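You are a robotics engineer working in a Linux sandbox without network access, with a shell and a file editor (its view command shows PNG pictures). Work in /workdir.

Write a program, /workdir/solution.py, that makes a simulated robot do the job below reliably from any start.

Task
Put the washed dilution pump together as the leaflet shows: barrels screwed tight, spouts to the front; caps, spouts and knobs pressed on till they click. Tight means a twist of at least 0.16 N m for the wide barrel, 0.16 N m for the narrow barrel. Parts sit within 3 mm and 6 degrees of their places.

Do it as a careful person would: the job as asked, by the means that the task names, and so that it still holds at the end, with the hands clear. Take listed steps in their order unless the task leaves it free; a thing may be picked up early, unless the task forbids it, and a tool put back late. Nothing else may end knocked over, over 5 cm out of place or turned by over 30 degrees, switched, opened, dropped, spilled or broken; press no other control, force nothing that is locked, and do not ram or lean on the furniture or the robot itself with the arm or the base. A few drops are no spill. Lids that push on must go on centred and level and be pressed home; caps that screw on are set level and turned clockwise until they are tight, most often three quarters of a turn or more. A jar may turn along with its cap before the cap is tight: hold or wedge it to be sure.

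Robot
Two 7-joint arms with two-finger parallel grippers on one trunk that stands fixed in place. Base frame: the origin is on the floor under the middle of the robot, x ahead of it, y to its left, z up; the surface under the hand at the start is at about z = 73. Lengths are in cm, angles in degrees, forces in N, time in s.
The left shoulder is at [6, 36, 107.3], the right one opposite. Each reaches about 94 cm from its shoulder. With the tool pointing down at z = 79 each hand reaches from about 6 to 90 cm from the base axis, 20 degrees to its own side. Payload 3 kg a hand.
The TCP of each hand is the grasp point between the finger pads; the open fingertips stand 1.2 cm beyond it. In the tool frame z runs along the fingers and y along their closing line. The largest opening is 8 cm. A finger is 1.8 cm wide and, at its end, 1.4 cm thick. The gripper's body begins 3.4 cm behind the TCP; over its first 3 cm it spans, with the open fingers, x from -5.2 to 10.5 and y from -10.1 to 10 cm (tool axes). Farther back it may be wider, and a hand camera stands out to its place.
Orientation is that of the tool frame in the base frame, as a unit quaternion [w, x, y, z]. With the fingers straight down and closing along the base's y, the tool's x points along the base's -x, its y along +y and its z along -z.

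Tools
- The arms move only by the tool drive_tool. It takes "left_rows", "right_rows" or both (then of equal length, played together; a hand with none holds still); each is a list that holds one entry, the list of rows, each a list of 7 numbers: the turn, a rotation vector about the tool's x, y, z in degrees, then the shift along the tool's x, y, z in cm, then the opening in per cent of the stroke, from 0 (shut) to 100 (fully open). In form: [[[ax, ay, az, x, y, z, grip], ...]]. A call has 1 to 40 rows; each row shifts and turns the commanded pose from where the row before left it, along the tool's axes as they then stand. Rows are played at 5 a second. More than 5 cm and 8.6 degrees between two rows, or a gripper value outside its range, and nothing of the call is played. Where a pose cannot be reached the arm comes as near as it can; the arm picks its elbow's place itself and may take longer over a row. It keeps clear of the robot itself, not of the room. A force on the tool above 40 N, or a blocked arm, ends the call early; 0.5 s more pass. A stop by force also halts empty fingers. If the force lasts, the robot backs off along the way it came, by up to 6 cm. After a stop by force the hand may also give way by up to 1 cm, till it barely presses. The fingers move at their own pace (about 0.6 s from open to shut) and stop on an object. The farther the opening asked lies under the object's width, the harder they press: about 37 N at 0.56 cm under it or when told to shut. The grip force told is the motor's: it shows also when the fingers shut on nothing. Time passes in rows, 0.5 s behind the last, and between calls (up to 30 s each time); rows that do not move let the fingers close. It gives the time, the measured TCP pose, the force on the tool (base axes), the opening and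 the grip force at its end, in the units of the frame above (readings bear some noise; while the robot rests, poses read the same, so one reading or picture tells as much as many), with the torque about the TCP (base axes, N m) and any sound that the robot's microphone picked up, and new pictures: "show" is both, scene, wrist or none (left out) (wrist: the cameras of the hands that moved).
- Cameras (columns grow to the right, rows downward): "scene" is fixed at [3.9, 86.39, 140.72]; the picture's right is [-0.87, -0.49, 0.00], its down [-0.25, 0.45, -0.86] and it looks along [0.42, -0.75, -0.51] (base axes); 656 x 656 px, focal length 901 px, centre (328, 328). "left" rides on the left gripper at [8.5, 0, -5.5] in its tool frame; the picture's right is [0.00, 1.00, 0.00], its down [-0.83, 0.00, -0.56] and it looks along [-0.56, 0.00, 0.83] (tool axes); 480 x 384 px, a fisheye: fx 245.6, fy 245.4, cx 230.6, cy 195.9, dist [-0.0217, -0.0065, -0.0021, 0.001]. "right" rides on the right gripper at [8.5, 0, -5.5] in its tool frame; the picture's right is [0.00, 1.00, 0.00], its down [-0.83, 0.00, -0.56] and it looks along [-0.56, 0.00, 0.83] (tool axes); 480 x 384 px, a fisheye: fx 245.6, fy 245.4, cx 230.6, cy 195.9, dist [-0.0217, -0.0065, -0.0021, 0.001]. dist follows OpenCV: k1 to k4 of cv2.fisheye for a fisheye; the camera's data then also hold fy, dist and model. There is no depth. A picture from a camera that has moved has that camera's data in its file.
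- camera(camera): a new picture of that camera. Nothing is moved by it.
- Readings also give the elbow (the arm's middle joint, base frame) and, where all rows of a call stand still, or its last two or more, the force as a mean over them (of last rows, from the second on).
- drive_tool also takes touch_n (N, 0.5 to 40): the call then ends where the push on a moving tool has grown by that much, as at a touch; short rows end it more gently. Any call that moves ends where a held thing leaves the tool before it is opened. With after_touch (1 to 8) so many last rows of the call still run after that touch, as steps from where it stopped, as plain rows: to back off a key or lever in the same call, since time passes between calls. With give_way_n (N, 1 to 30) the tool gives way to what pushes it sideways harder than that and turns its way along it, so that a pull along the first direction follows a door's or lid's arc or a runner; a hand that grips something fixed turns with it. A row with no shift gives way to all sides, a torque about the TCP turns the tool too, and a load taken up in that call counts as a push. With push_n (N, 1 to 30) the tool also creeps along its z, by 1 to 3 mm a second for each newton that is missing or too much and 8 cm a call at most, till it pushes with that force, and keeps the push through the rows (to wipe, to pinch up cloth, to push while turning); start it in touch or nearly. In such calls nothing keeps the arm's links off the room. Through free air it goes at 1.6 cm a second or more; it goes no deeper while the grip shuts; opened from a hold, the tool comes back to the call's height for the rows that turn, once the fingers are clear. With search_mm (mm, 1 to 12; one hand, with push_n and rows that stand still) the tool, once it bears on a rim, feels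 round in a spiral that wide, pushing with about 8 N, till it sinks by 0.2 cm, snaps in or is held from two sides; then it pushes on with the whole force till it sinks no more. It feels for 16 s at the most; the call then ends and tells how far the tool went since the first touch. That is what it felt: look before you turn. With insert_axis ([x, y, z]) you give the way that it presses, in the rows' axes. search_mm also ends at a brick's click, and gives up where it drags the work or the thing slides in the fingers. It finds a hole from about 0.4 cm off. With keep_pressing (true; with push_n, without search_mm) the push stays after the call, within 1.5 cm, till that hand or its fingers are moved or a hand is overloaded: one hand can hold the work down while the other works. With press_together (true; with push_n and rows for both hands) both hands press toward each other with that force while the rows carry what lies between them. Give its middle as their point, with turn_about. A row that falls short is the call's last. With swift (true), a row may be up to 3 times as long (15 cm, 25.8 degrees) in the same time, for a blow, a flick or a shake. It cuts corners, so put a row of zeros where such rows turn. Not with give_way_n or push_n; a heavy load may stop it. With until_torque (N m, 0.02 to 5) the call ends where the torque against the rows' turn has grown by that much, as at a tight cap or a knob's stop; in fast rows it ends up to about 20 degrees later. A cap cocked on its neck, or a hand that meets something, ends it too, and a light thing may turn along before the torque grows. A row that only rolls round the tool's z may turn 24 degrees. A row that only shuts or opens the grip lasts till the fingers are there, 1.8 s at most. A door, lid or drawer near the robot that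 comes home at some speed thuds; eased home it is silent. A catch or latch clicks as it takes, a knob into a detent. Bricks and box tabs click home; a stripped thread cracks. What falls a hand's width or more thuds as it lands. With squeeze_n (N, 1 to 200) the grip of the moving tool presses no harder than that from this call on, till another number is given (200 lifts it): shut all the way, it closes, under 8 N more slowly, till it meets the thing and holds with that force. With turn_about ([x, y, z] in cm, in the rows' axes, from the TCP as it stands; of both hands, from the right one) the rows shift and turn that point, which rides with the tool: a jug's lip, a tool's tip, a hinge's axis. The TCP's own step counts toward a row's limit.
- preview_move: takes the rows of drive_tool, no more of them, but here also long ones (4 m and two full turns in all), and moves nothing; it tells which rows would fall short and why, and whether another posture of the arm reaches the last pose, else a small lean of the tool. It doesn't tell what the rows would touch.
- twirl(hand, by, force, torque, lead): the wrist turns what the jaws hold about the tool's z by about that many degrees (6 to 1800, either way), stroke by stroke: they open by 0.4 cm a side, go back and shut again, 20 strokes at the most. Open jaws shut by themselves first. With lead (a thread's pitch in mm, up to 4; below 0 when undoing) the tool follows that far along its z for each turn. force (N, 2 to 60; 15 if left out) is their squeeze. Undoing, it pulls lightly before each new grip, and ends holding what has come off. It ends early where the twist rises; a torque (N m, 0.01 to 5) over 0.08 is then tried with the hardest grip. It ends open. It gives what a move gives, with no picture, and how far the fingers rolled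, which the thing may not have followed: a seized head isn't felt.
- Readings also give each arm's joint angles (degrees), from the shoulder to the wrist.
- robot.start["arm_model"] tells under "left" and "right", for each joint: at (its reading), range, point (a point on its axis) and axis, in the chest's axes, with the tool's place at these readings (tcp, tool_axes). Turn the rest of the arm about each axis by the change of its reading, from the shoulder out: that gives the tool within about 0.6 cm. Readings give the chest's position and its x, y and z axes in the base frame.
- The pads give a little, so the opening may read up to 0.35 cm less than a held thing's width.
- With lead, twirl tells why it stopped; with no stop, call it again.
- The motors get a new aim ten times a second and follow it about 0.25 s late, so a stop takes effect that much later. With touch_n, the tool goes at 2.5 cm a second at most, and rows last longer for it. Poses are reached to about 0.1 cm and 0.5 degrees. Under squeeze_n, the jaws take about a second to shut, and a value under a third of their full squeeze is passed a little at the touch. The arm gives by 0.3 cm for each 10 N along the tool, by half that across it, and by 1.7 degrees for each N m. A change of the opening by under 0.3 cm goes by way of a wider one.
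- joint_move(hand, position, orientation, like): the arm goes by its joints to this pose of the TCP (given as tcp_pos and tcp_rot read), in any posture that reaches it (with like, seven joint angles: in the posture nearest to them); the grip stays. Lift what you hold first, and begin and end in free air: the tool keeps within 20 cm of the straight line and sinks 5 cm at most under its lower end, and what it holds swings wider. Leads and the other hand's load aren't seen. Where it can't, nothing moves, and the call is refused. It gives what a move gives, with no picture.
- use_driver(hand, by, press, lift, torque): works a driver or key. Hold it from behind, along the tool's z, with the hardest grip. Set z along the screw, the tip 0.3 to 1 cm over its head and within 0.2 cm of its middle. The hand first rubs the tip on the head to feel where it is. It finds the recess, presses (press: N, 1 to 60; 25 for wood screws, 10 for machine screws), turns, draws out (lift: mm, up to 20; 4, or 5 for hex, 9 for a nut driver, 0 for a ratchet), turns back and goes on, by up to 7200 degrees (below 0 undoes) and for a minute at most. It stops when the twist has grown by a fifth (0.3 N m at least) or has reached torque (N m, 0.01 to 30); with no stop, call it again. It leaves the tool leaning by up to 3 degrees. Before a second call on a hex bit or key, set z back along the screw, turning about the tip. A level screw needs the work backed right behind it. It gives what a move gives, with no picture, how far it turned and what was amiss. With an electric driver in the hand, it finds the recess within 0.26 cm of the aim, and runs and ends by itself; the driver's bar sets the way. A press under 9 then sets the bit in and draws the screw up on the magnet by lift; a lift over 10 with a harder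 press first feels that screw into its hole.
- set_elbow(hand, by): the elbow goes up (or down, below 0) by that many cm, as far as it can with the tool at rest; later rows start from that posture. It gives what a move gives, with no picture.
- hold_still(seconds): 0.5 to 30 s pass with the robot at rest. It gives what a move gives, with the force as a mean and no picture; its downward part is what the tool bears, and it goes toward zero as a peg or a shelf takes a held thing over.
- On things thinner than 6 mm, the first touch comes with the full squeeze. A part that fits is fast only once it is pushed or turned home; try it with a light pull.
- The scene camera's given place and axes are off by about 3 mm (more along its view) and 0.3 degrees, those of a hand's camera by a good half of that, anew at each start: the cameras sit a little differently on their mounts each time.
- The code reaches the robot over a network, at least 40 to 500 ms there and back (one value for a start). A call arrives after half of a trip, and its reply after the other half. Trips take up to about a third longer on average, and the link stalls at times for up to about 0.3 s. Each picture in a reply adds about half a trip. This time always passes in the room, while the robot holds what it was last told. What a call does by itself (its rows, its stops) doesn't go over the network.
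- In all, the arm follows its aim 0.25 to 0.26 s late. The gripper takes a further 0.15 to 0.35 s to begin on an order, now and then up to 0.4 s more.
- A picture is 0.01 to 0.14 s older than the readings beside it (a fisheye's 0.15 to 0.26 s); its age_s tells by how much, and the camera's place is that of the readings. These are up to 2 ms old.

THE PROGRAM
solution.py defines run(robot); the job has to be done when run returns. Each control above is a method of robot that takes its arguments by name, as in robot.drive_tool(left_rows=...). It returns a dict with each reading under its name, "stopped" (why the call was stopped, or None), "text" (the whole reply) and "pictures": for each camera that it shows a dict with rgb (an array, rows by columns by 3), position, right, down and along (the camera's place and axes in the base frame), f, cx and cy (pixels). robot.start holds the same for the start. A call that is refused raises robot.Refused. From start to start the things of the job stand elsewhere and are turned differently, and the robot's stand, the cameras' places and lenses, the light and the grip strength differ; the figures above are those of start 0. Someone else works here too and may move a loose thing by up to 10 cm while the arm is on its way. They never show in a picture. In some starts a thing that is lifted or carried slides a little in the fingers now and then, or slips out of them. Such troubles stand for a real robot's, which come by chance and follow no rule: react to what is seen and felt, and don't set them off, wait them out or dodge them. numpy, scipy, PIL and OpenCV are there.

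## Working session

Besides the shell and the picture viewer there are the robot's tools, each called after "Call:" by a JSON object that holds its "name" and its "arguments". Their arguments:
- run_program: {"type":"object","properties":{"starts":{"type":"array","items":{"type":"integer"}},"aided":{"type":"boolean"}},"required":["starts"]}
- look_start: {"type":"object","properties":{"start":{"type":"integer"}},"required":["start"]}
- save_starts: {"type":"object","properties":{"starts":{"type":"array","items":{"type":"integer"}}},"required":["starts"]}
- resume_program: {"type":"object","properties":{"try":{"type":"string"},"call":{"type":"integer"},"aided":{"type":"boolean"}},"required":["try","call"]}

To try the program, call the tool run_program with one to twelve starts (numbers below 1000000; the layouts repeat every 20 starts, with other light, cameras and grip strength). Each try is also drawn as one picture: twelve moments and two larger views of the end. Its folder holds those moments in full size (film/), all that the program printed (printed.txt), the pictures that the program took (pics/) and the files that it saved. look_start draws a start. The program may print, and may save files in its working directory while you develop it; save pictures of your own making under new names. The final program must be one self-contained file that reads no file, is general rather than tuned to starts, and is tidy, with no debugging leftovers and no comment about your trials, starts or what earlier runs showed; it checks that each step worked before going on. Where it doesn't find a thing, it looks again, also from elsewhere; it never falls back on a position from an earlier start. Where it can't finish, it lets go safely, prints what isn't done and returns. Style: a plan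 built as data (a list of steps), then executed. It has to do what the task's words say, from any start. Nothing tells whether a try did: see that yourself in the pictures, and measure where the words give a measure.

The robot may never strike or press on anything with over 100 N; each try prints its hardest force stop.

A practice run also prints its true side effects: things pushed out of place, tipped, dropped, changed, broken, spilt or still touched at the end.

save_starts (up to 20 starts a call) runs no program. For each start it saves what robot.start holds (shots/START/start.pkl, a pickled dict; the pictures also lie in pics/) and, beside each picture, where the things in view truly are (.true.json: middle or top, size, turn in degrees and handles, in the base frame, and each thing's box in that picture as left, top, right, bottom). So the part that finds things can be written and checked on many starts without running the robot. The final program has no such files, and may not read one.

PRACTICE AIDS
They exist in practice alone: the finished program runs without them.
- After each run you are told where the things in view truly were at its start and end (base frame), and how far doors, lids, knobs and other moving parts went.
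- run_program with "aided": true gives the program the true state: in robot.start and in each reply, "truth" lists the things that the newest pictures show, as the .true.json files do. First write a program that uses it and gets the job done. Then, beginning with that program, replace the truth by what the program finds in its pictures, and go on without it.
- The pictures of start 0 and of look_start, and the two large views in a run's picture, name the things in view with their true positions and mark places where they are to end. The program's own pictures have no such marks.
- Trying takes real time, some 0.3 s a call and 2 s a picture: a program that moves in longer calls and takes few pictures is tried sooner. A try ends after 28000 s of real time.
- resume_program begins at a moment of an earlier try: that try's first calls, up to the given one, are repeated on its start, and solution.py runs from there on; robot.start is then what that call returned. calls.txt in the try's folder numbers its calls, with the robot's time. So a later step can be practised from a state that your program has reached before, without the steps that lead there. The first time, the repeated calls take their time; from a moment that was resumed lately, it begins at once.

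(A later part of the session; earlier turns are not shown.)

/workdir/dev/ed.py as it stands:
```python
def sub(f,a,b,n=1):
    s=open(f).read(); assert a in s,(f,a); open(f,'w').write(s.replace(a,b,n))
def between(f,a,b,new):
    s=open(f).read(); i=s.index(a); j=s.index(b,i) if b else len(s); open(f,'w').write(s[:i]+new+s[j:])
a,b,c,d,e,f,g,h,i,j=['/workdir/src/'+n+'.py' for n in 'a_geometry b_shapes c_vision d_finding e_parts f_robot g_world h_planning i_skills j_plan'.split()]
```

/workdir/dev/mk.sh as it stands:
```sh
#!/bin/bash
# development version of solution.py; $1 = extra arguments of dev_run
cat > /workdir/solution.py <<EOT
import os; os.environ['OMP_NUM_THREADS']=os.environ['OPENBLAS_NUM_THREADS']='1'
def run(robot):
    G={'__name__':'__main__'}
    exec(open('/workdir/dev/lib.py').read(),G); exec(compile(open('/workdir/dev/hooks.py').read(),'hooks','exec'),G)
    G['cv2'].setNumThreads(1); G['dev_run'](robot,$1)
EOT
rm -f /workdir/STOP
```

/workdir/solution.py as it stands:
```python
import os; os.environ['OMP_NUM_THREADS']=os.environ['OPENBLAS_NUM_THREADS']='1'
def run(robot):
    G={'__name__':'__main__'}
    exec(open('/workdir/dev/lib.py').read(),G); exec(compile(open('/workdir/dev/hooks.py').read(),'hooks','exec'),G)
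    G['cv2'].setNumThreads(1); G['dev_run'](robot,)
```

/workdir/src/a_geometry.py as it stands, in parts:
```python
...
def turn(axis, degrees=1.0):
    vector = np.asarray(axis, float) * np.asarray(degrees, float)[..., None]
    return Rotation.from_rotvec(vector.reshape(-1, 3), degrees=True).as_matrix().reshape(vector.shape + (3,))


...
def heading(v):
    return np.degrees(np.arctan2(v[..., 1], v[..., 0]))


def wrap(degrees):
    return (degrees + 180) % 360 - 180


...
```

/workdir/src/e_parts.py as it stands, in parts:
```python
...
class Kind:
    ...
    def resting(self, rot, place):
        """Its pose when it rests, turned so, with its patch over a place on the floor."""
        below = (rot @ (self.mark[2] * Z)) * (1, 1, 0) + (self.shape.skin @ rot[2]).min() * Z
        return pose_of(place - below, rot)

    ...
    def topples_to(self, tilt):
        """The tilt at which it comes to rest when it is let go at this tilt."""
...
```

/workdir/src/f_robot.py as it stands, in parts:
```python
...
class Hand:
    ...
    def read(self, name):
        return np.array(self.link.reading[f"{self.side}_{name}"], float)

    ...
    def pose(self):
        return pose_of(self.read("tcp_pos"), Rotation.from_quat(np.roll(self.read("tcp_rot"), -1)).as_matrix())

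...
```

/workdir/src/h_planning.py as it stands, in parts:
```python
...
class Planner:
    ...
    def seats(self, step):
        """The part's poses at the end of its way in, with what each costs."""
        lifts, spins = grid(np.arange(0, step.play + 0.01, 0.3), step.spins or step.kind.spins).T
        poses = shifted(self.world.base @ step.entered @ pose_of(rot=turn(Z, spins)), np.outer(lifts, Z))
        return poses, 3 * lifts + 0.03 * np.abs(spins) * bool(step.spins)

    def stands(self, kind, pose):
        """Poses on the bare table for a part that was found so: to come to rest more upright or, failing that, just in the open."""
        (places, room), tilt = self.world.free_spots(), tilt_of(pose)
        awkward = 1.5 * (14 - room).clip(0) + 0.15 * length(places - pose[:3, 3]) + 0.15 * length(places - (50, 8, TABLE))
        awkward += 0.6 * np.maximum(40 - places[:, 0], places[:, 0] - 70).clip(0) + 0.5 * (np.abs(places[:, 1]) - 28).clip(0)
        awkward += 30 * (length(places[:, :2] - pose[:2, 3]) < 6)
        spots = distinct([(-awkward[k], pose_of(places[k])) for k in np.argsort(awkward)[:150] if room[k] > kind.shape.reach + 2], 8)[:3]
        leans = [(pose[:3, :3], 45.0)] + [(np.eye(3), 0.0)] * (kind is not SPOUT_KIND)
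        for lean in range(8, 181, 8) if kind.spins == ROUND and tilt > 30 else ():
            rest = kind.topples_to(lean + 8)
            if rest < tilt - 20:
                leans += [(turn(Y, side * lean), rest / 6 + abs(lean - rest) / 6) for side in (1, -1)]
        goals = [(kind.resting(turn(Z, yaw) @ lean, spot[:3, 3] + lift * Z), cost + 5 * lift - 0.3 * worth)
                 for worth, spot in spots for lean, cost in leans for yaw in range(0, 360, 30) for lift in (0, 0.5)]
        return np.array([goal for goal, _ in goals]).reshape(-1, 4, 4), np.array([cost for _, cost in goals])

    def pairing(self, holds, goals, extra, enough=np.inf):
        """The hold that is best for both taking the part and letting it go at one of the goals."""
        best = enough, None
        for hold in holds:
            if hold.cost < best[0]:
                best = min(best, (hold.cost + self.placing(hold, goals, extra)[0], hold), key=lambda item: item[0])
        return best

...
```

```bash
cd /workdir; cat src/i_skills.py
```

```text
# ----------------------------------------------------------------------------- doing the work

# For each look over the table: the cameras' x, the left one's y, the right one's y, the hands' turn and their lean.
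SURVEY = ((34, 38, -8, 0, 15), (34, 14, -32, 0, 15), (56, 14, -32, 0, 15),
          (56, 38, -8, 0, 15), (78, 38, -8, 170, 25), (78, 14, -32, 170, 25))
SURVEY_HEIGHT = 105.0
TIGHT = 0.25                # N m, with a margin over what counts as tight
THREAD = 3.0                # mm a turn
ATTEMPTS = 12


class Fitter:
    """Carries out the steps of the plan, one hand at a time."""

    def __init__(self, robot, plan):
        self.link = Link(robot)
        self.hands = self.link.hands
        self.world = World(plan)
        self.planner = Planner(self.world, self.hands)
        self.hold, self.overview, self.surveys = None, [], 0

    # ---- getting about

    def check(self, hand, reply, target=None):
        """Raises if the move lost the part, was stopped or fell short."""
        hold = self.hold
        if hold and hold.hand is hand and hand.opening < min(0.6 * hold.grip.width, hold.grip.width - 0.2):
            self.let_go()
            fall = self.world.over_floor(hold.part.kind.shape, hold.part.pose)
            self.world.put(hold.part, shifted(hold.part.pose, -fall * Z))
            hold.part.dropped, hold.part.misses = True, []
            self.withdraw(hand, 5)
            raise Trouble(f"the {hold.part.kind.name} slipped from the fingers")
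        if target is not None and hand.off(target) > 1.0:
            self.planner.barred[hand].append(target[:3, 3])
            raise Trouble(f"the {hand.side} hand did not get there: {reply.get('stopped')}")

    def cross(self, hand, target):
        """Goes up, over and down."""
        way, joints, low = self.planner.crossing(hand, target, self.hold if self.hold and self.hold.hand is hand else None)
        if hand.off(way[0]) > 0.5:
            self.check(hand, hand.go(way[0], pitch=3.0, rest=0))
        try:
            reply = hand.swing_to(way[-1], joints)
        except Trouble:
            reply = hand.go(*way[1:], pitch=3.0)
        self.check(hand, reply, way[-1])
        if hand.off(low) > 1.0:
            self.check(hand, hand.go(low, pitch=3.0, rest=1), low)
        if hand.off(target) > 1.0:
            self.check(hand, hand.feel(target), target)

    def move(self, hand, target):
        """Goes to the target directly or, if that way is shut, by way of the open space before the shoulder."""
        try:
            self.cross(hand, target)
        except NoWay:
            self.cross(hand, pose_of((50, -18 * hand.arm.hand, 100), DOWN))
            self.cross(hand, target)

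    def park(self, hand):
        if not self.planner.is_parked(hand):
            self.move(hand, self.planner.parks[hand])

    def travel(self, hand, target):
        self.park(self.planner.other(hand))
        self.move(hand, target)

    def rise(self, hand, height):
        self.check(hand, hand.shift(height * Z, pitch=0.7))

    def withdraw(self, hand, height=1.0, **options):
        """Draws the open fingers back along their length, and goes up."""
        back = backed(hand.pose)
        path = [hand.line(hand.pose, back, 0.7, eased=False), hand.line(back, shifted(back, height * Z), 1.2)]
        return self.link.drive({hand: np.concatenate(path)}, **options)

    # ---- looking

    def snap(self, hand):
        return self.link.views(hand.stay(show="wrist"))[0]

    def look(self, hands, target, distance, earlier=(), **options):
        hand, tool = self.planner.viewpoint(hands, target, distance, earlier, **options)
        self.travel(hand, tool)
        return self.snap(hand)

    def survey(self):
        """Looks over the whole table with both hands, from other places each time, and finds what is on it."""
        left, right = self.hands
        self.link.drive({hand: hand.path([shifted(hand.pose, max(0.1, SURVEY_HEIGHT - hand.pose[2, 3]) * Z)]) for hand in self.hands}, rest=0)
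        offset = 5 * bearing(150 * self.surveys) * (self.surveys > 0)
        self.overview, self.surveys = [], self.surveys + 1
        for x, left_y, right_y, yaw, lean in SURVEY:
            paths = {}
            for hand, y, side in ((left, left_y, -1), (right, right_y, 1)):
                rot = turn(Z, side * yaw) @ DOWN @ turn(Y, lean)
                paths[hand] = hand.path([pose_of((*((x, y, 0) + offset - rot @ LENS)[:2], SURVEY_HEIGHT), rot)])
            self.overview += self.link.views(self.link.drive(paths, show="wrist"))
        self.world.survey(self.overview)

    def park_both(self):
        for hand in sorted(self.hands, key=lambda hand: hand.arm.hand * hand.pose[1, 3]):
            self.park(hand)

    def study_base(self, hands, count):
        """Takes close views of the base, for its place and for the cameras' mounts."""
        views = []
        for hand in hands:
            own = []
            for _ in range(count):
                own.append(self.look([hand], carry(self.world.base, 5 * Z), 21, own))
            views += own
        return views

    def locate(self, part):
        """Looks closely at the place where the part was last seen, and round it."""
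        views, guess = [], part.pose
        for distance in (28, 26, 22, 20) if part.dropped else (21, 19, 26):
            views = views[-1:] + [self.look(self.hands, part.last_seen, distance, views, without=[part])]
            if len(views) > 1 and any(self.world.recognise(part, views, span, guess) for span in (4, 18 if part.dropped else 13)):
                guess = part.pose
                if max(length(view.eye - part.middle) for view in views) < 27 or distance <= 20:
                    break
        if part.pose is None:
            self.world.mirages.append((part.kind, part.last_seen))
            part.last_seen = None
            raise Trouble(f"the {part.kind.name} is not where it was")
        part.dropped = False
        return views

    def seek(self, part):
        """Picks the next likeliest place of a lost part: from the last look over the table, or from a new one."""
        part.searches += 1
        if not part.dropped and part.searches % 3:
            self.world.assign([part.kind], Sheet(*WORK_AREA), self.overview, 0.05 if part.kind.is_ball else 0.2)
        if part.last_seen is None:
            part.dropped = False
            self.park_both()
            self.survey()
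            self.park_both()
        if part.last_seen is None:
            self.world.mirages = []
            raise Trouble(f"the {part.kind.name} is nowhere to be seen")

    def has_slid(self, view):
        """Whether the view shows that the held part has slid down or swung in the fingers; if so, notes how it sits now."""
        hold, shape = self.hold, self.hold.part.kind.shape
        before, axes, pivot = view.tool @ hold.inside, view.tool[:3, :3], view.tool[:3, 3]
        slid = [shifted(turned(before, turn(axes[:, 1], angle), pivot), -drop * Z)
                for angle in (range(-24, 25, 4) if shape.reach > 3.5 else [0]) for drop in (0, 0.4, 0.8)]
        shifts = grid((-0.15, 0, 0.15), [0], np.linspace(-0.2, 0.2, 5)) @ axes.T
        poses = [fit(shape, pose, [view], (0.15, 0.03, 0.15, 0.7, 3, 0.7), axes, (3, 2, 1.5, 1.5), pivot=pivot)
                 for pose in [before] + [pose for _, pose in scan(shape, slid, shifts, [view])[:3]]]
        scores = [match(shape, pose, [view]) for pose in poses]
        pose = poses[np.argmax(scores)]
        if max(scores) < max(scores[0] + 0.18, 0.38) or length(carry(pose, shape.hull) - carry(before, shape.hull)).max() < 0.35:
            return False
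        hold.inside = inverse(view.tool) @ pose
        return True

    # ---- taking and putting

    def hover(self, hold):
        """Brings the open hand over the part and gives the view from there."""
        hand, back = hold.hand, backed(hold.tool)
        top = carry(hold.part.pose, hold.part.kind.shape.hull)[:, 2].max()
        hand.grip = 100 * hold.gape / STROKE
        self.travel(hand, shifted(back, max(0, top + TRAVEL_ROOM + 0.2 - fingers_shape(STROKE).lowest(back)) * Z))
        return self.link.views(hand.stay(2, show="wrist"))[0]

    def grasp(self, hold, tool):
        hand = hold.hand
        if not hand.go(backed(tool), tool, pitch=0.5, touch_n=4).get("stopped"):
            hand.settle(tool)
        if hand.off(tool) < 0.5:
            hand.open_to(0)
        if hand.off(tool) > 0.5 or not -0.45 < hand.opening - hold.grip.width < 0.3:
            hand.open_to(hold.gape)
            self.withdraw(hand)
            raise Trouble(f"the fingers did not get the {hold.part.kind.name}")
        hold.inside = shifted(hold.inside, (tool[:3, 3] - hand.pose[:3, 3]) @ tool[:3, :3] * (1, 0, 1))
        self.hold, hold.part.pose = hold, None

    def take(self, hold, views):
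        part, shape = hold.part, hold.part.kind.shape
        part.misses.append(hold.tool)
        view = self.hover(hold)
        pose = fit(shape, part.pose, views + [view], (0.3, 0.3, 0.3, 3, 3, 3), windows=(4, 3, 2, 1.5))
        if part.kind.proof(pose, [view]) < 0.15:
            part.misses.pop()
            raise Trouble(f"the {part.kind.name} has been moved")
        self.grasp(hold, shifted(hold.tool, (carry(pose, shape.middle) - part.middle) * (1, 1, 0)))
        self.rise(hold.hand, 3)

    def let_go(self):
        hold, self.hold = self.hold, None
        hold.hand.open_to(hold.grip.opening, rows=2)
        self.world.put(hold.part, hold.hand.pose @ hold.inside)

    def approach(self, goals_of, headroom):
        """Brings the held part over the best of some goals, checks it there by eye, and gives the tool's pose at the goal."""
        hold = self.hold
        for _ in range(3):
            _, goal = self.planner.placing(hold, *goals_of())
            if goal is None:
                break
            self.travel(hold.hand, shifted(goal, (headroom(goal) + TRAVEL_ROOM + 0.3) * Z) @ inverse(hold.inside))
            view = self.snap(hold.hand)
            self.check(hold.hand, {})
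            if not self.has_slid(view):
                return goal, view
        raise Trouble(f"the {hold.part.kind.name} can't be put there as it is held")

    def stand_down(self, or_back=False):
        """Puts the held part on a free spot of the table, as upright as the hold allows, or back where it was."""
        hold = self.hold
        origin = hold.tool @ hold.inside
        goals, costs = self.planner.stands(hold.part.kind, origin)
        if or_back:
            goals, costs = np.concatenate([goals, origin[None]]), np.append(costs, 10)
        goal, _ = self.approach(lambda: (goals, costs), lambda goal: 0)
        self.check(hold.hand, hold.hand.feel(shifted(goal, -0.15 * Z) @ inverse(hold.inside), pitch=0.3, touch=3))
        self.leave()

    def leave(self):
        """Lets go of a part that is to be taken again."""
        hold = self.hold
        self.let_go()
        hold.part.misses = []
        self.withdraw(hold.hand, 2)

    def sink(self, step, tool):
        """Lowers the part into its place, feeling for the way in wherever it is held up. Tells whether it is in."""
        hand = self.hold.hand
        above = shifted(tool, max(0, step.mouth + 0.4 - step.entry) * Z)
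        if not hand.feel(above).get("stopped"):
            hand.settle(above)
        for _ in range(4):
            deepest = shifted(hand.pose, (tool[2, 3] - step.overtravel - hand.pose[2, 3]) * Z)
            reply = hand.feel(deepest, pitch=0.3, touch=3)
            self.check(hand, reply)
            left = hand.pose[2, 3] - tool[2, 3]
            if self.link.clicked or left < 0.45 and step.finish != "screw":
                return True
            self.check(hand, hand.push_down(8, rows=3, search_mm=4))
            sunk = left - (hand.pose[2, 3] - tool[2, 3])
            if left - sunk < 0.45 or sunk < 0.15:
                return self.link.clicked or -0.45 - step.play < left - sunk < 0.45
        return False

    def press(self, hand):
        """Presses the held part on till it clicks."""
        for force in (12, 20, 30):
            if not self.link.clicked:
                self.check(hand, hand.push_down(force))
        return self.link.clicked

    def insert(self, step):
        hand = self.hold.hand
        for _ in range(3):
            base = self.world.base
            goal, view = self.approach(lambda: self.planner.seats(step), lambda goal: max(0, step.mouth - step.entry))
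            if not self.world.follow_base([view]):
                self.refind_base(hand)
                continue
            tool = self.world.base @ inverse(base) @ goal @ inverse(self.hold.inside)
            self.link.clicked = False
            if self.sink(step, tool) and (step.finish != "click" or self.press(hand)):
                return
            self.rise(hand, max(0, tool[2, 3] + step.mouth - step.entry - hand.pose[2, 3]) + 1)
        raise Trouble(f"the {step.kind.name} would not go in")

    def refind_base(self, hand):
        views = []
        for _ in range(3):
            views.append(self.look([hand], carry(self.world.base, 5 * Z), 34, views))
        if not self.world.follow_base(views):
            self.world.find_base(views)

    def screw(self, step):
        hold, hand = self.hold, self.hold.hand
        barrel = self.world.base @ step.entered
        along = inverse(hand.pose) @ barrel
        if length(along[:2, 3]) > 0.2 or tilt_of(along) < 178:
            self.let_go()
            hold.part.pose = barrel
            upright = [h for h in self.planner.holds(hold.part) if h.hand is hand and tilt_of(h.inside) > 179 and h.inside[2, 3] > 5]
            if not upright:
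                raise Trouble(f"the {step.kind.name} can't be gripped from above")
            self.withdraw(hand)
            self.hover(upright[0])
            self.grasp(upright[0], upright[0].tool)
        hand.push_down(5, rows=3)
        self.hold, hold.part.pose, rolled = None, barrel, 0.0
        for _ in range(2):
            reply = self.link.call("twirl", hand=hand.side, by=1300, force=30, torque=TIGHT, lead=THREAD)
            rolled += float(reply.get("fingers rolled") or 0)
            hand.grip = 100 * hand.opening / STROKE
            if "rose to the torque" in reply["text"]:
                if rolled > 700:
                    return
                self.link.call("twirl", hand=hand.side, by=-rolled - 90, force=30, lead=-THREAD)
                hand.open_to(hold.grip.opening)
                break
        raise Trouble(f"the {step.kind.name} did not come tight")

    def inspect(self, step, hand):
        """Draws back from the part and checks by eye that it sits in its place; if in doubt, from elsewhere too."""
        views = self.link.views(self.withdraw(hand, 5, show="wrist"))
        self.world.follow_base(views)
        if not step.kind.is_ball and self.world.seated(step, views[0]):
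            return True
        views = []
        for _ in range(2):
            views.append(self.look([hand], carry(self.world.base @ step.home, 2 * Z), 19, views, steep=step.kind.is_ball))
            self.world.follow_base(views[-1:])
            if self.world.seated(step, views[-1]):
                return True
        return False

    # ---- one step

    def make_room(self, part):
        other = self.planner.blocker(part)
        if other is None:
            part.misses = []
            raise Trouble(f"there is no room to take the {part.kind.name}")
        views = self.locate(other)
        hold, _ = self.planner.choose(other, [None])
        if hold:
            self.take(hold, views)
            self.stand_down()

    def attempt(self, step, part):
        """Brings the part into its place, or at least nearer to that. Tells whether it is there."""
        if part.last_seen is None:
            self.seek(part)
        views = self.locate(part)
        if step.finish == "rest" and self.world.is_home(step, part):
            return True
        hold, aim = self.planner.choose(part, [step, *step.halts, None])
        if hold is None:
            self.make_room(part)
            return False
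        self.take(hold, views)
        if aim is None:
            self.stand_down()
            return False
        self.insert(aim)
        if aim is not step:
            self.leave()
            return False
        if step.finish == "screw":
            self.screw(step)
        else:
            self.let_go()
        if not self.inspect(step, hold.hand):
            raise Trouble(f"the {part.kind.name} does not sit in its place")
        return True

    def free_hand(self):
        """Puts down what is held: in a good place if there is a way to one, else gently on what lies below."""
        try:
            if self.hold:
                self.stand_down(or_back=True)
        except Trouble as trouble:
            print(f"  {trouble}")
        if self.hold:
            hand, self.hold.part.dropped = self.hold.hand, True
            hand.feel(shifted(hand.pose, (self.world.table - hand.pose[2, 3]) * Z), touch=3)
            self.leave()

    def carry_out(self, step):
        for _ in range(ATTEMPTS):
            loose = [part for part in self.world.parts if part.kind is step.kind and not part.fitted]
            part = min(loose, key=lambda part: (part.last_seen is None, len(part.misses)))
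            try:
                if self.attempt(step, part):
                    part.pose, part.fitted = self.world.base @ step.home, True
                    return True
            except Trouble as trouble:
                print(f"  {trouble}")
                self.free_hand()
        return False

    def prepare(self):
        for last in (False, False, True):
            try:
                self.survey()
                break
            except Trouble:
                if last:
                    raise
        self.park_both()
        self.world.calibrate(self.overview + self.study_base(self.hands[::-1], 3))
```

```bash
cd /workdir; cat src/f_robot.py; cat mc.py; cat dev/hooks.py
```

```text
# ----------------------------------------------------------------------------- arms and hands

STROKE = 8.0


class Trouble(Exception):
    """A step did not go as planned."""


class NoWay(Trouble):
    """A hand can't get to where it should."""


class Arm:
    """The arm's own geometry, to judge which tool poses it reaches at ease."""
    EASY = np.array([0.0, 25.0, 0.0, 100.0, 0.0, 55.0, 0.0])

    def __init__(self, model, chest):
        self.at = np.array(model["at"], float)
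        self.low, self.high = np.array(model["range"], float).T
        self.points, self.axes = carry(chest, model["point"]), np.array(model["axis"]) @ chest[:3, :3].T
        self.tool = chest @ pose_of(model["tcp"], np.array(model["tool_axes"], float).T)
        self.hand = np.sign(self.axes[0, 2])
        self.mid_yaw = self.yaw(self.tool, 0) + self.hand * (self.at[6] - (self.low[6] + self.high[6]) / 2)

    def yaw(self, tools, middle=None):
        """The tool's turn about its own axis, counted from the arm's direction and within the wrist's range."""
        middle = self.mid_yaw if middle is None else middle
        upright = swing(tools[..., :3, 2], -Z) @ tools[..., :3, :3]
        return middle + wrap(heading(-upright[..., 0]) - heading(tools[..., :3, 3] - self.points[0]) - middle)

    def tool_at(self, positions, pointing, yaws):
        return pose_of(positions, swing(-Z, pointing) @ turn(Z, yaws + heading(positions - self.points[0])) @ DOWN)

    def forward(self, joints):
        moved, points, axes = np.eye(4) + np.zeros((len(joints), 4, 4)), [], []
        for point, axis, change in zip(self.points, self.axes, (joints - self.at).T):
            points.append(carry(moved, point))
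            axes.append(moved[:, :3, :3] @ axis)
            rot = turn(axis, change)
            moved = moved @ pose_of(point - rot @ point, rot)
        return moved @ self.tool, np.stack(points, 1), np.stack(axes, 1)

    def spheres(self, joints):
        """Middles of spheres that hold the arm, with the forearm's bow to one side, and, the last three, the hand."""
        tools, points, axes = self.forward(joints)
        forearm = np.linspace(points[:, 3], points[:, 4], 7, axis=1)
        bow = forearm[:, 4:] + self.hand * np.array([[3.5], [6.0], [7.0]]) * axes[:, 5:6]
        hand = carry(tools, [(0, 0, -27), (0, 0, -19), (0, 5, -7), (0, -5, -7), (5.5, 0, -7)])
        return np.concatenate([(points[:, 1:2] + points[:, 3:4]) / 2, forearm, bow, hand], 1)

    def posture(self, tools):
        """For each tool pose: how strained the arm is there (over 50: out of reach), and its joint angles."""
        joints = np.tile(self.EASY, (len(tools), 1))
        joints[:, 0] = self.hand * heading(tools[:, :3, 3] - self.points[0])
        joints[:, 6] = (self.low[6] + self.high[6]) / 2 - self.hand * (self.yaw(tools) - self.mid_yaw)
        for settling in np.linspace(1, -0.5, 24).clip(0):
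            reached, points, axes = self.forward(joints)
            miss = np.hstack([tools[:, :3, 3] - reached[:, :3, 3],
                              0.4 * turn_vector(tools[:, :3, :3] @ np.swapaxes(reached[:, :3, :3], 1, 2))])
            slope = np.concatenate([np.radians(np.cross(axes, reached[:, None, :3, 3] - points)), 0.4 * axes], 2)
            wish = 0.4 * (joints.clip(self.low + 20, self.high - 20) - joints)
            wish[:, 2] -= 0.15 * settling * joints[:, 2]
            left = miss - np.einsum("nj,njk->nk", settling * wish, slope)
            pull = np.linalg.solve(np.swapaxes(slope, 1, 2) @ slope + 0.002 * np.eye(6), left[..., None])
            step = settling * wish + (slope @ pull)[..., 0]
            step *= 25 / np.abs(step).max(1, keepdims=True).clip(25)
            joints = (joints + step).clip(self.low + 3, self.high - 3)
        cramped = ramp(np.minimum(joints - self.low, self.high - joints), 25, 3) ** 2
        crooked = ramp(np.abs(joints[:, 2]), 25, 90) + ramp(np.abs(joints[:, 4]), 45, 120) + ramp(joints[:, 5], 15, -10)
        stretched = ramp(joints[:, 3], 55, 30) ** 2
        return 100 * ramp(length(miss), 0.05, 0.3) + 4 * cramped.sum(1) + 2 * crooked + 5 * stretched, joints


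class Link:
    """The robot's calls, with the newest readings and the cameras."""

    def __init__(self, robot):
        self.robot, self.reading, self.cameras = robot, dict(robot.start), {}
        self.clicked = False
        chest = pose_of(self.reading["chest position"], np.array(self.reading["chest axes"], float).T)
        self.hands = [Hand(self, side, Arm(self.reading["arm_model"][side], chest)) for side in ("left", "right")]

    def call(self, control, **arguments):
        try:
            reply = getattr(self.robot, control)(**arguments)
        except self.robot.Refused as refusal:
            raise Trouble(f"{control} was refused: {refusal}") from refusal
        self.reading.update({key: value for key, value in reply.items() if value is not None})
        for sound in re.findall(r"snap|pop", "".join(re.findall(r"heard:.*", reply["text"]))):
            self.clicked = sound == "snap"
        return reply

    def views(self, reply):
        pictures = reply.get("pictures") or {}
        return [View(self.cameras.setdefault(hand.side, Camera(pictures[hand.side])), pictures[hand.side], hand.pose, hand.opening)
                for hand in self.hands if hand.side in pictures]

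    def drive(self, paths, rest=2, **options):
        """Moves hands along paths of tool poses, together, and lets them come to rest."""
        count = max(len(path) for path in paths.values()) + rest
        rows = {hand: hand.rows(path, count) for hand, path in paths.items()}
        calls = -(-count // 40)
        for call, chunk in enumerate(np.array_split(np.arange(count), calls), 1):
            given = {key: value for key, value in options.items() if key != "show" or call == calls}
            reply = self.call("drive_tool", **{f"{hand.side}_rows": [rows[hand][chunk].tolist()] for hand in rows}, **given)
            if reply.get("stopped"):
                break
        return reply


class Hand:
    def __init__(self, link, side, arm):
        self.link, self.side, self.arm = link, side, arm
        self.grip = 100.0

    def read(self, name):
        return np.array(self.link.reading[f"{self.side}_{name}"], float)

    @property
    def pose(self):
        return pose_of(self.read("tcp_pos"), Rotation.from_quat(np.roll(self.read("tcp_rot"), -1)).as_matrix())

    @property
    def opening(self):
        return float(self.read("opening"))

    @property
    def joints(self):
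        return self.read("joint angles")

    def rows(self, path, count=0):
        poses = np.concatenate([self.pose[None], path, np.repeat(path[-1:], max(0, count - len(path)), 0)])
        steps = inverse(poses[:-1]) @ poses[1:]
        return np.column_stack([turn_vector(steps[:, :3, :3]), steps[:, :3, 3], np.full(len(steps), self.grip)])

    def line(self, start, end, pitch=4.5, degrees=8.2, eased=True):
        """Tool poses from start to end, turning the way that the wrist's range allows."""
        ends = np.stack([start, end])
        yaws = self.arm.yaw(ends)
        angle = length(turn_vector(start[:3, :3].T @ end[:3, :3]))
        if angle < 15:
            yaws[1] = yaws[0] + wrap(yaws[1] - yaws[0])
        least = max(1, int(length(end[:3, 3] - start[:3, 3]) / pitch), int(angle / degrees))
        for count in itertools.count(least):
            share = np.linspace(0, 1, count + 1)
            if eased:
                share = share - 0.7 * np.sin(2 * np.pi * share) / (2 * np.pi) * min(1.0, 8 / count)
            poses = self.arm.tool_at(*[np.multiply.outer(1 - share, a) + np.multiply.outer(share, b)
                                       for a, b in (ends[:, :3, 3], ends[:, :3, 2], yaws)])
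            steps = inverse(poses[:-1]) @ poses[1:]
            if length(steps[:, :3, 3]).max() <= pitch and length(turn_vector(steps[:, :3, :3])).max() <= degrees:
                return poses[1:]

    def path(self, corners, pitch=4.5):
        """Poses along straight lines through the corners, with a short rest at each."""
        lines = [self.line(a, b, pitch, eased=pitch > 1) for a, b in zip([self.pose, *corners], corners)]
        return np.concatenate([np.concatenate([line, line[-1:]]) for line in lines])[:-1]

    def go(self, *corners, pitch=4.5, **options):
        return self.link.drive({self: self.path(corners, pitch)}, **options)

    def shift(self, by, **options):
        return self.go(shifted(self.pose, by), **options)

    def stay(self, rows=1, **options):
        return self.link.drive({self: self.pose[None]}, rest=rows - 1, **options)

    def open_to(self, width, **options):
        self.grip = float(np.clip(100 * width / STROKE, 0, 100))
        return self.stay(**options)

    def swing_to(self, target, joints):
        x, y, z, w = Rotation.from_matrix(target[:3, :3]).as_quat().tolist()
        return self.link.call("joint_move", hand=self.side, position=target[:3, 3].tolist(), orientation=[w, x, y, z],
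                              like=joints.tolist())

    def feel(self, target, pitch=0.5, touch=4.0, **options):
        """Goes slowly to the target, or till it touches something."""
        return self.go(target, pitch=pitch, touch_n=touch, **options)

    def push_down(self, force, rows=6, **options):
        return self.stay(rows, push_n=force, insert_axis=(-self.pose[2, :3]).tolist(), **options)

    def off(self, target):
        return length(target[:3, 3] - self.pose[:3, 3])

    def settle(self, target, within=0.12, tries=2):
        """Trims the tool's place, by its readings, till it is at the target."""
        for _ in range(tries):
            if self.off(target) < within or self.feel(target, 0.25).get("stopped"):
                break

    def picture(self):
        return self.link.views(self.link.call("camera", camera=self.side))[0]
from dev.rs import *
cv2.setNumThreads(1)
seed=int(sys.argv[1]); rng=np.random.default_rng(seed)
for k in map(int,sys.argv[3:]):
  step=PLAN[k]; kind=step.kind
  for n in range(int(sys.argv[2])):
    s=int(rng.choice([0,2,3,5,6,7,9,12,13,16])); F,W,P=true_world(s,k); p=W.parts[k]; start=p.middle; p.pose=None
    lies=[l for l in kind.lies if length(l)>30] or [0*Z]; lie=lies[n%len(lies)]
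    while True:
        at=start+rng.uniform(0,.7)**2*(W.base[:3,3]-start)+rng.normal(0,3,3); at[2]=W.floor(at[None])[0]
        pose=kind.resting(turn(Z,rng.uniform(0,360))@turn(lie),at)
        if kind.shape.gaps(pose[None],W.obstacles(),2)[0]>.5 and W.over_floor(kind.shape,pose)>-.1: break
    W.put(p,pose); t=time.time(); log=[]
    for it in range(6):
        H,aim=P.choose(p,[step,*step.halts,None])
        if H is None:
            b=P.blocker(p); log.append('NONE '+str(b and b.kind.name))
            if b is None: break
            b.pose=None; continue
        c,g=P.placing(H,*(P.seats(aim) if aim else P.stands(kind,p.pose)))
        if aim is step: log.append(f'done {H.cost+c:.0f}'); break
        if aim: W.put(p,g); log.append(f'halt {H.cost+c:.0f}'); continue
        if kind.spins==ROUND:
            rest=kind.topples_to(tilt_of(g)); m=carry(g,kind.shape.middle); m[2]=W.table
            log.append(f'{tilt_of(g):.0f}>{rest}'); g=kind.resting(turn(Z,heading(g[:3,2]))@turn(Y,rest),m)
        else: log.append('moved')
        W.put(p,g)
    print(kind.name,s,np.round(at[:2]),f'T{length(lie):.0f}',log,f'{time.time()-t:.0f}s',flush=True)
# development hooks: logging against the truth
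NAMES={'large ball':'large valve ball','small ball':'small valve ball','blue cage':'blue valve cage','orange cage':'orange valve cage','blue cap':'blue barrel cap','orange cap':'orange barrel cap','knob':'red knob'}
import traceback, resource, builtins
def dev_run(robot, stop=None, go=None):
    spy=Spy(robot); say=spy.say; log=open('log.txt','w',buffering=1); records=[]
    def out(*a,**k):
        if k: return builtins.print(*a,**k)
        s=' '.join(str(x) for x in a); builtins.print(f"[{spy.n} t{spy.last['clock']:.0f}]",s,file=log); say(s)
    globals()['print']=out
    def err(kind,pose):
        r=spy.shots[-1]; mid=carry(pose,kind.shape.middle)
        c=[t for t in r.get('truth') or [] if t['name']==NAMES.get(kind.name,kind.name)]
        if not c: return f'at {mid} tilt {tilt_of(pose):.0f}'
        t=min(c,key=lambda t:length(t['centre']-mid)); return f"at {mid} err {mid-t['centre']} tilt {tilt_of(pose):.0f}/{t['tilt']}"
    def idx(views): return [v.shot for v in views]
    def wrap_(cls,name,after):
        f=getattr(cls,name)
        def g(self,*a,**k):
            t=time.process_time(); r=f(self,*a,**k); after(self,r,time.process_time()-t,*a,**k); return r
        setattr(cls,name,g)
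    def views(self,r,t,reply):
        for v in r: v.shot=(len(spy.shots)-1,[h for h in self.cameras if self.cameras[h] is v.camera][0])
    wrap_(Link,'views',views)
    def rec(self,r,t,part,vs,span,guess=None):
        records.append(('recognise',part.kind.name,idx(vs),span,part.last_seen,part.pose))
        out('  recognise',part.kind.name,span,f'{t:.1f}s',idx(vs),(err(part.kind,part.pose),round(part.kind.proof(part.pose,vs),2)) if r else 'NO')
    wrap_(World,'recognise',rec)
    def parts(self,r,t,vs):
        out(f'  survey {t:.0f}s base',self.base[:3,3],f'{heading(self.base[:3,0]):.1f}',len(self.clutter),'; '.join(p.kind.name+(' LOST' if p.pose is None else f' {p.middle[0]:.0f},{p.middle[1]:.0f}') for p in self.parts if not p.fitted))
    wrap_(World,'survey',parts)
    wrap_(World,'calibrate',lambda self,r,t,vs: out('  calibrate',self.base[:3,3],f'{heading(self.base[:3,0]):.2f}',*[c.mount for c in {id(v.camera):v.camera for v in vs}.values()]))
    fb=World.follow_base
    def follow(self,vs):
        b=self.base; m=match(BASE,b,vs); r=fb(self,vs); records.append(('base',idx(vs),b,self.base))
        if self.base is not b or not r or m<.35: out(f'  base {m:.2f}->{match(BASE,self.base,vs):.2f}',r,self.base[:3,3]-b[:3,3],idx(vs))
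        return r
    World.follow_base=follow
    def seated(self,r,t,step,v):
        records.append(('seated',PLAN.index(step),idx([v]),self.base)); P=self.base@step.home
        out('  seated',r,idx([v]),f'{step.kind.proof(P,[v]):.2f}',err(step.kind,P))
    wrap_(World,'seated',seated)
    me=Fitter.has_slid
    def measure(self,v):
        b=self.hold.inside; r=me(self,v); h=self.hold; k=h.part.kind; records.append(('measure',k.name,idx([v]),b,h.inside))
        out('  SLID' if r else '  in hand 0.0',idx([v]),carry(h.inside,k.shape.middle)-carry(b,k.shape.middle),np.round(turn_vector(h.inside[:3,:3]@b[:3,:3].T),1),f'{match(k.shape,v.tool@h.inside,[v]):.2f}',err(k,v.tool@h.inside)); return r
    Fitter.has_slid=measure
    wrap_(Fitter,'leave',lambda self,r,t: out('  left it'))
    ta=Fitter.take
    def take(self,h,vs):
        out('  take',h.hand.side,f'cost {h.cost:.1f} tilt {180-tilt_of(h.tool):.0f} yaw {h.hand.arm.yaw(h.tool):.0f} pitch {180-tilt_of(h.inside):.0f} w {h.grip.width}',h.tool[:3,3]); return ta(self,h,vs)
    Fitter.take=take
    wrap_(Fitter,'sink',lambda self,r,t,step,tool: out('  sink',r,self.hold.hand.pose[:3,3]-tool[:3,3],f'tilt {180-tilt_of(tool):.0f}','click' if self.link.clicked else ''))
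    wrap_(Planner,'holds',lambda self,r,t,*a: t>3 and out(f'  holds {t:.1f}s',len(r)))
    wrap_(Planner,'pairing',lambda self,r,t,*a: (t>3 or r[0]>12) and out(f'  pairing {t:.1f}s {r[0]:.1f}',r[1] is not None))
    wrap_(Planner,'crossing',lambda self,r,t,*a: t>2 and out(f'  crossing {t:.1f}s'))
    F=[]; init=Fitter.__init__
    def init_(self,*a): init(self,*a); F.append(self)
    Fitter.__init__=init_
    def state():
        f=F[0]; w=f.world
        return dict(leaflet=w.leaflet,base=w.base,table=w.table,mats=[m[1] for m in w.mats],clutter=w.clutter,heights=w.heights,parts=[(p.pose,p.last_seen,p.fitted,p.dropped) for p in w.parts],mounts={h:c.mount for h,c in f.link.cameras.items()},call=spy.n,grips=[h.grip for h in f.hands],shot=len(spy.shots))
    states=[]; co=Fitter.carry_out
    def carry_out(self,step):
        states.append(state()); pickle.dump((states,records),open('states.pkl','wb'))
        if os.path.exists('/workdir/STOP') or stop is not None and PLAN.index(step)>=stop: raise Trouble('stopped for development')
        return co(self,step)
    Fitter.carry_out=carry_out
    at=Fitter.attempt
    def attempt(self,step,part):
        if os.path.exists('/workdir/STOP') or os.path.exists('STOP'): raise SystemError('stopped')
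        spy.save(); return at(self,step,part)
    Fitter.attempt=attempt
    try: (go or run)(spy)
    except Exception: out(traceback.format_exc())
    if F and F[0].world.base is not None: states.append(state())
    pickle.dump((states,records),open('states.pkl','wb'))
    spy.camera(camera='scene'); spy.save(); out('cpu',round(time.process_time()),'MB',resource.getrusage(0).ru_maxrss//1000)

def survey_only(spy):
    def stop(self,views): raise Trouble('pictures only')
    World.find_base=stop
    try: Fitter(spy,PLAN).survey()
    except Trouble: pass
```

```bash
cd /workdir; python3 - <<'P'
exec(open('dev/ed.py').read())
sub(h,"0.03 * np.abs(spins) * bool(step.spins)","0.1 * np.abs(spins) * bool(step.spins)")
between(h,"        leans = [(pose[:3, :3], 45.0)]","    def pairing",'''        rots = [(turn(Z, yaw), 0.0) for yaw in range(0, 360, 30) if kind is not SPOUT_KIND]
        across = 90 if abs(wrap(heading(pose[:3, 2]) - 90)) > 45 else 270
        for rot in turn(Z, np.arange(0, 360, 30)) @ pose[:3, :3]:
            rots.append((rot, 45 + 0.1 * abs(wrap(heading(rot[:, 2]) - across)) * (30 < tilt < 150)))
        for lean in range(8, 181, 8) if kind.spins == ROUND and tilt > 30 else ():
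            rest = kind.topples_to(lean + 8)
            if rest < tilt - 20:
                rots += [(turn(Z, yaw) @ turn(Y, side * lean), rest / 6 + abs(lean - rest) / 6)
                         for side in (1, -1) for yaw in range(0, 360, 30)]
        goals = [(kind.resting(rot, spot[:3, 3] + lift * Z), cost + 5 * lift - 0.3 * worth)
                 for worth, spot in spots for rot, cost in rots for lift in (0, 0.5)]
        return np.array([goal for goal, _ in goals]).reshape(-1, 4, 4), np.array([cost for _, cost in goals])

''')
P
OMP_NUM_THREADS=1 timeout 500 python3 mc.py 1 2 4 6 10 & OMP_NUM_THREADS=1 timeout 500 python3 mc.py 2 2 5 7 11; wait; dev/mk.sh
```

```text
wide barrel 6 [63.  4.] T92 ['done 7'] 1s
narrow barrel 13 [ 83. -23.] T92 ['92>92', 'done 7'] 2s
narrow barrel 3 [ 85. -21.] T180 ['104>92', 'done 11'] 10s
narrow plunger 16 [ 75. -19.] T96 ['96>96', 'done 12'] 6s
wide barrel 7 [64.  7.] T180 ['96>92', '92>92', 'done 14'] 22s
wide plunger 12 [36. 35.] T102 ['done 17'] 0s
narrow plunger 16 [ 83. -17.] T96 ['96>96', 'done 15'] 7s
spout 6 [ 70. -21.] T90 ['moved', 'halt 24', 'done 13'] 5s
wide plunger 7 [59. 26.] T102 ['102>102', 'done 11'] 9s
spout 16 [73. 29.] T90 ['halt 24', 'halt 25', 'done 6'] 7s
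spout 0 [60. 16.] T90 ['halt 22', 'done 10'] 4s
spout 2 [63. 28.] T90 ['halt 28', 'done 24'] 2s
```

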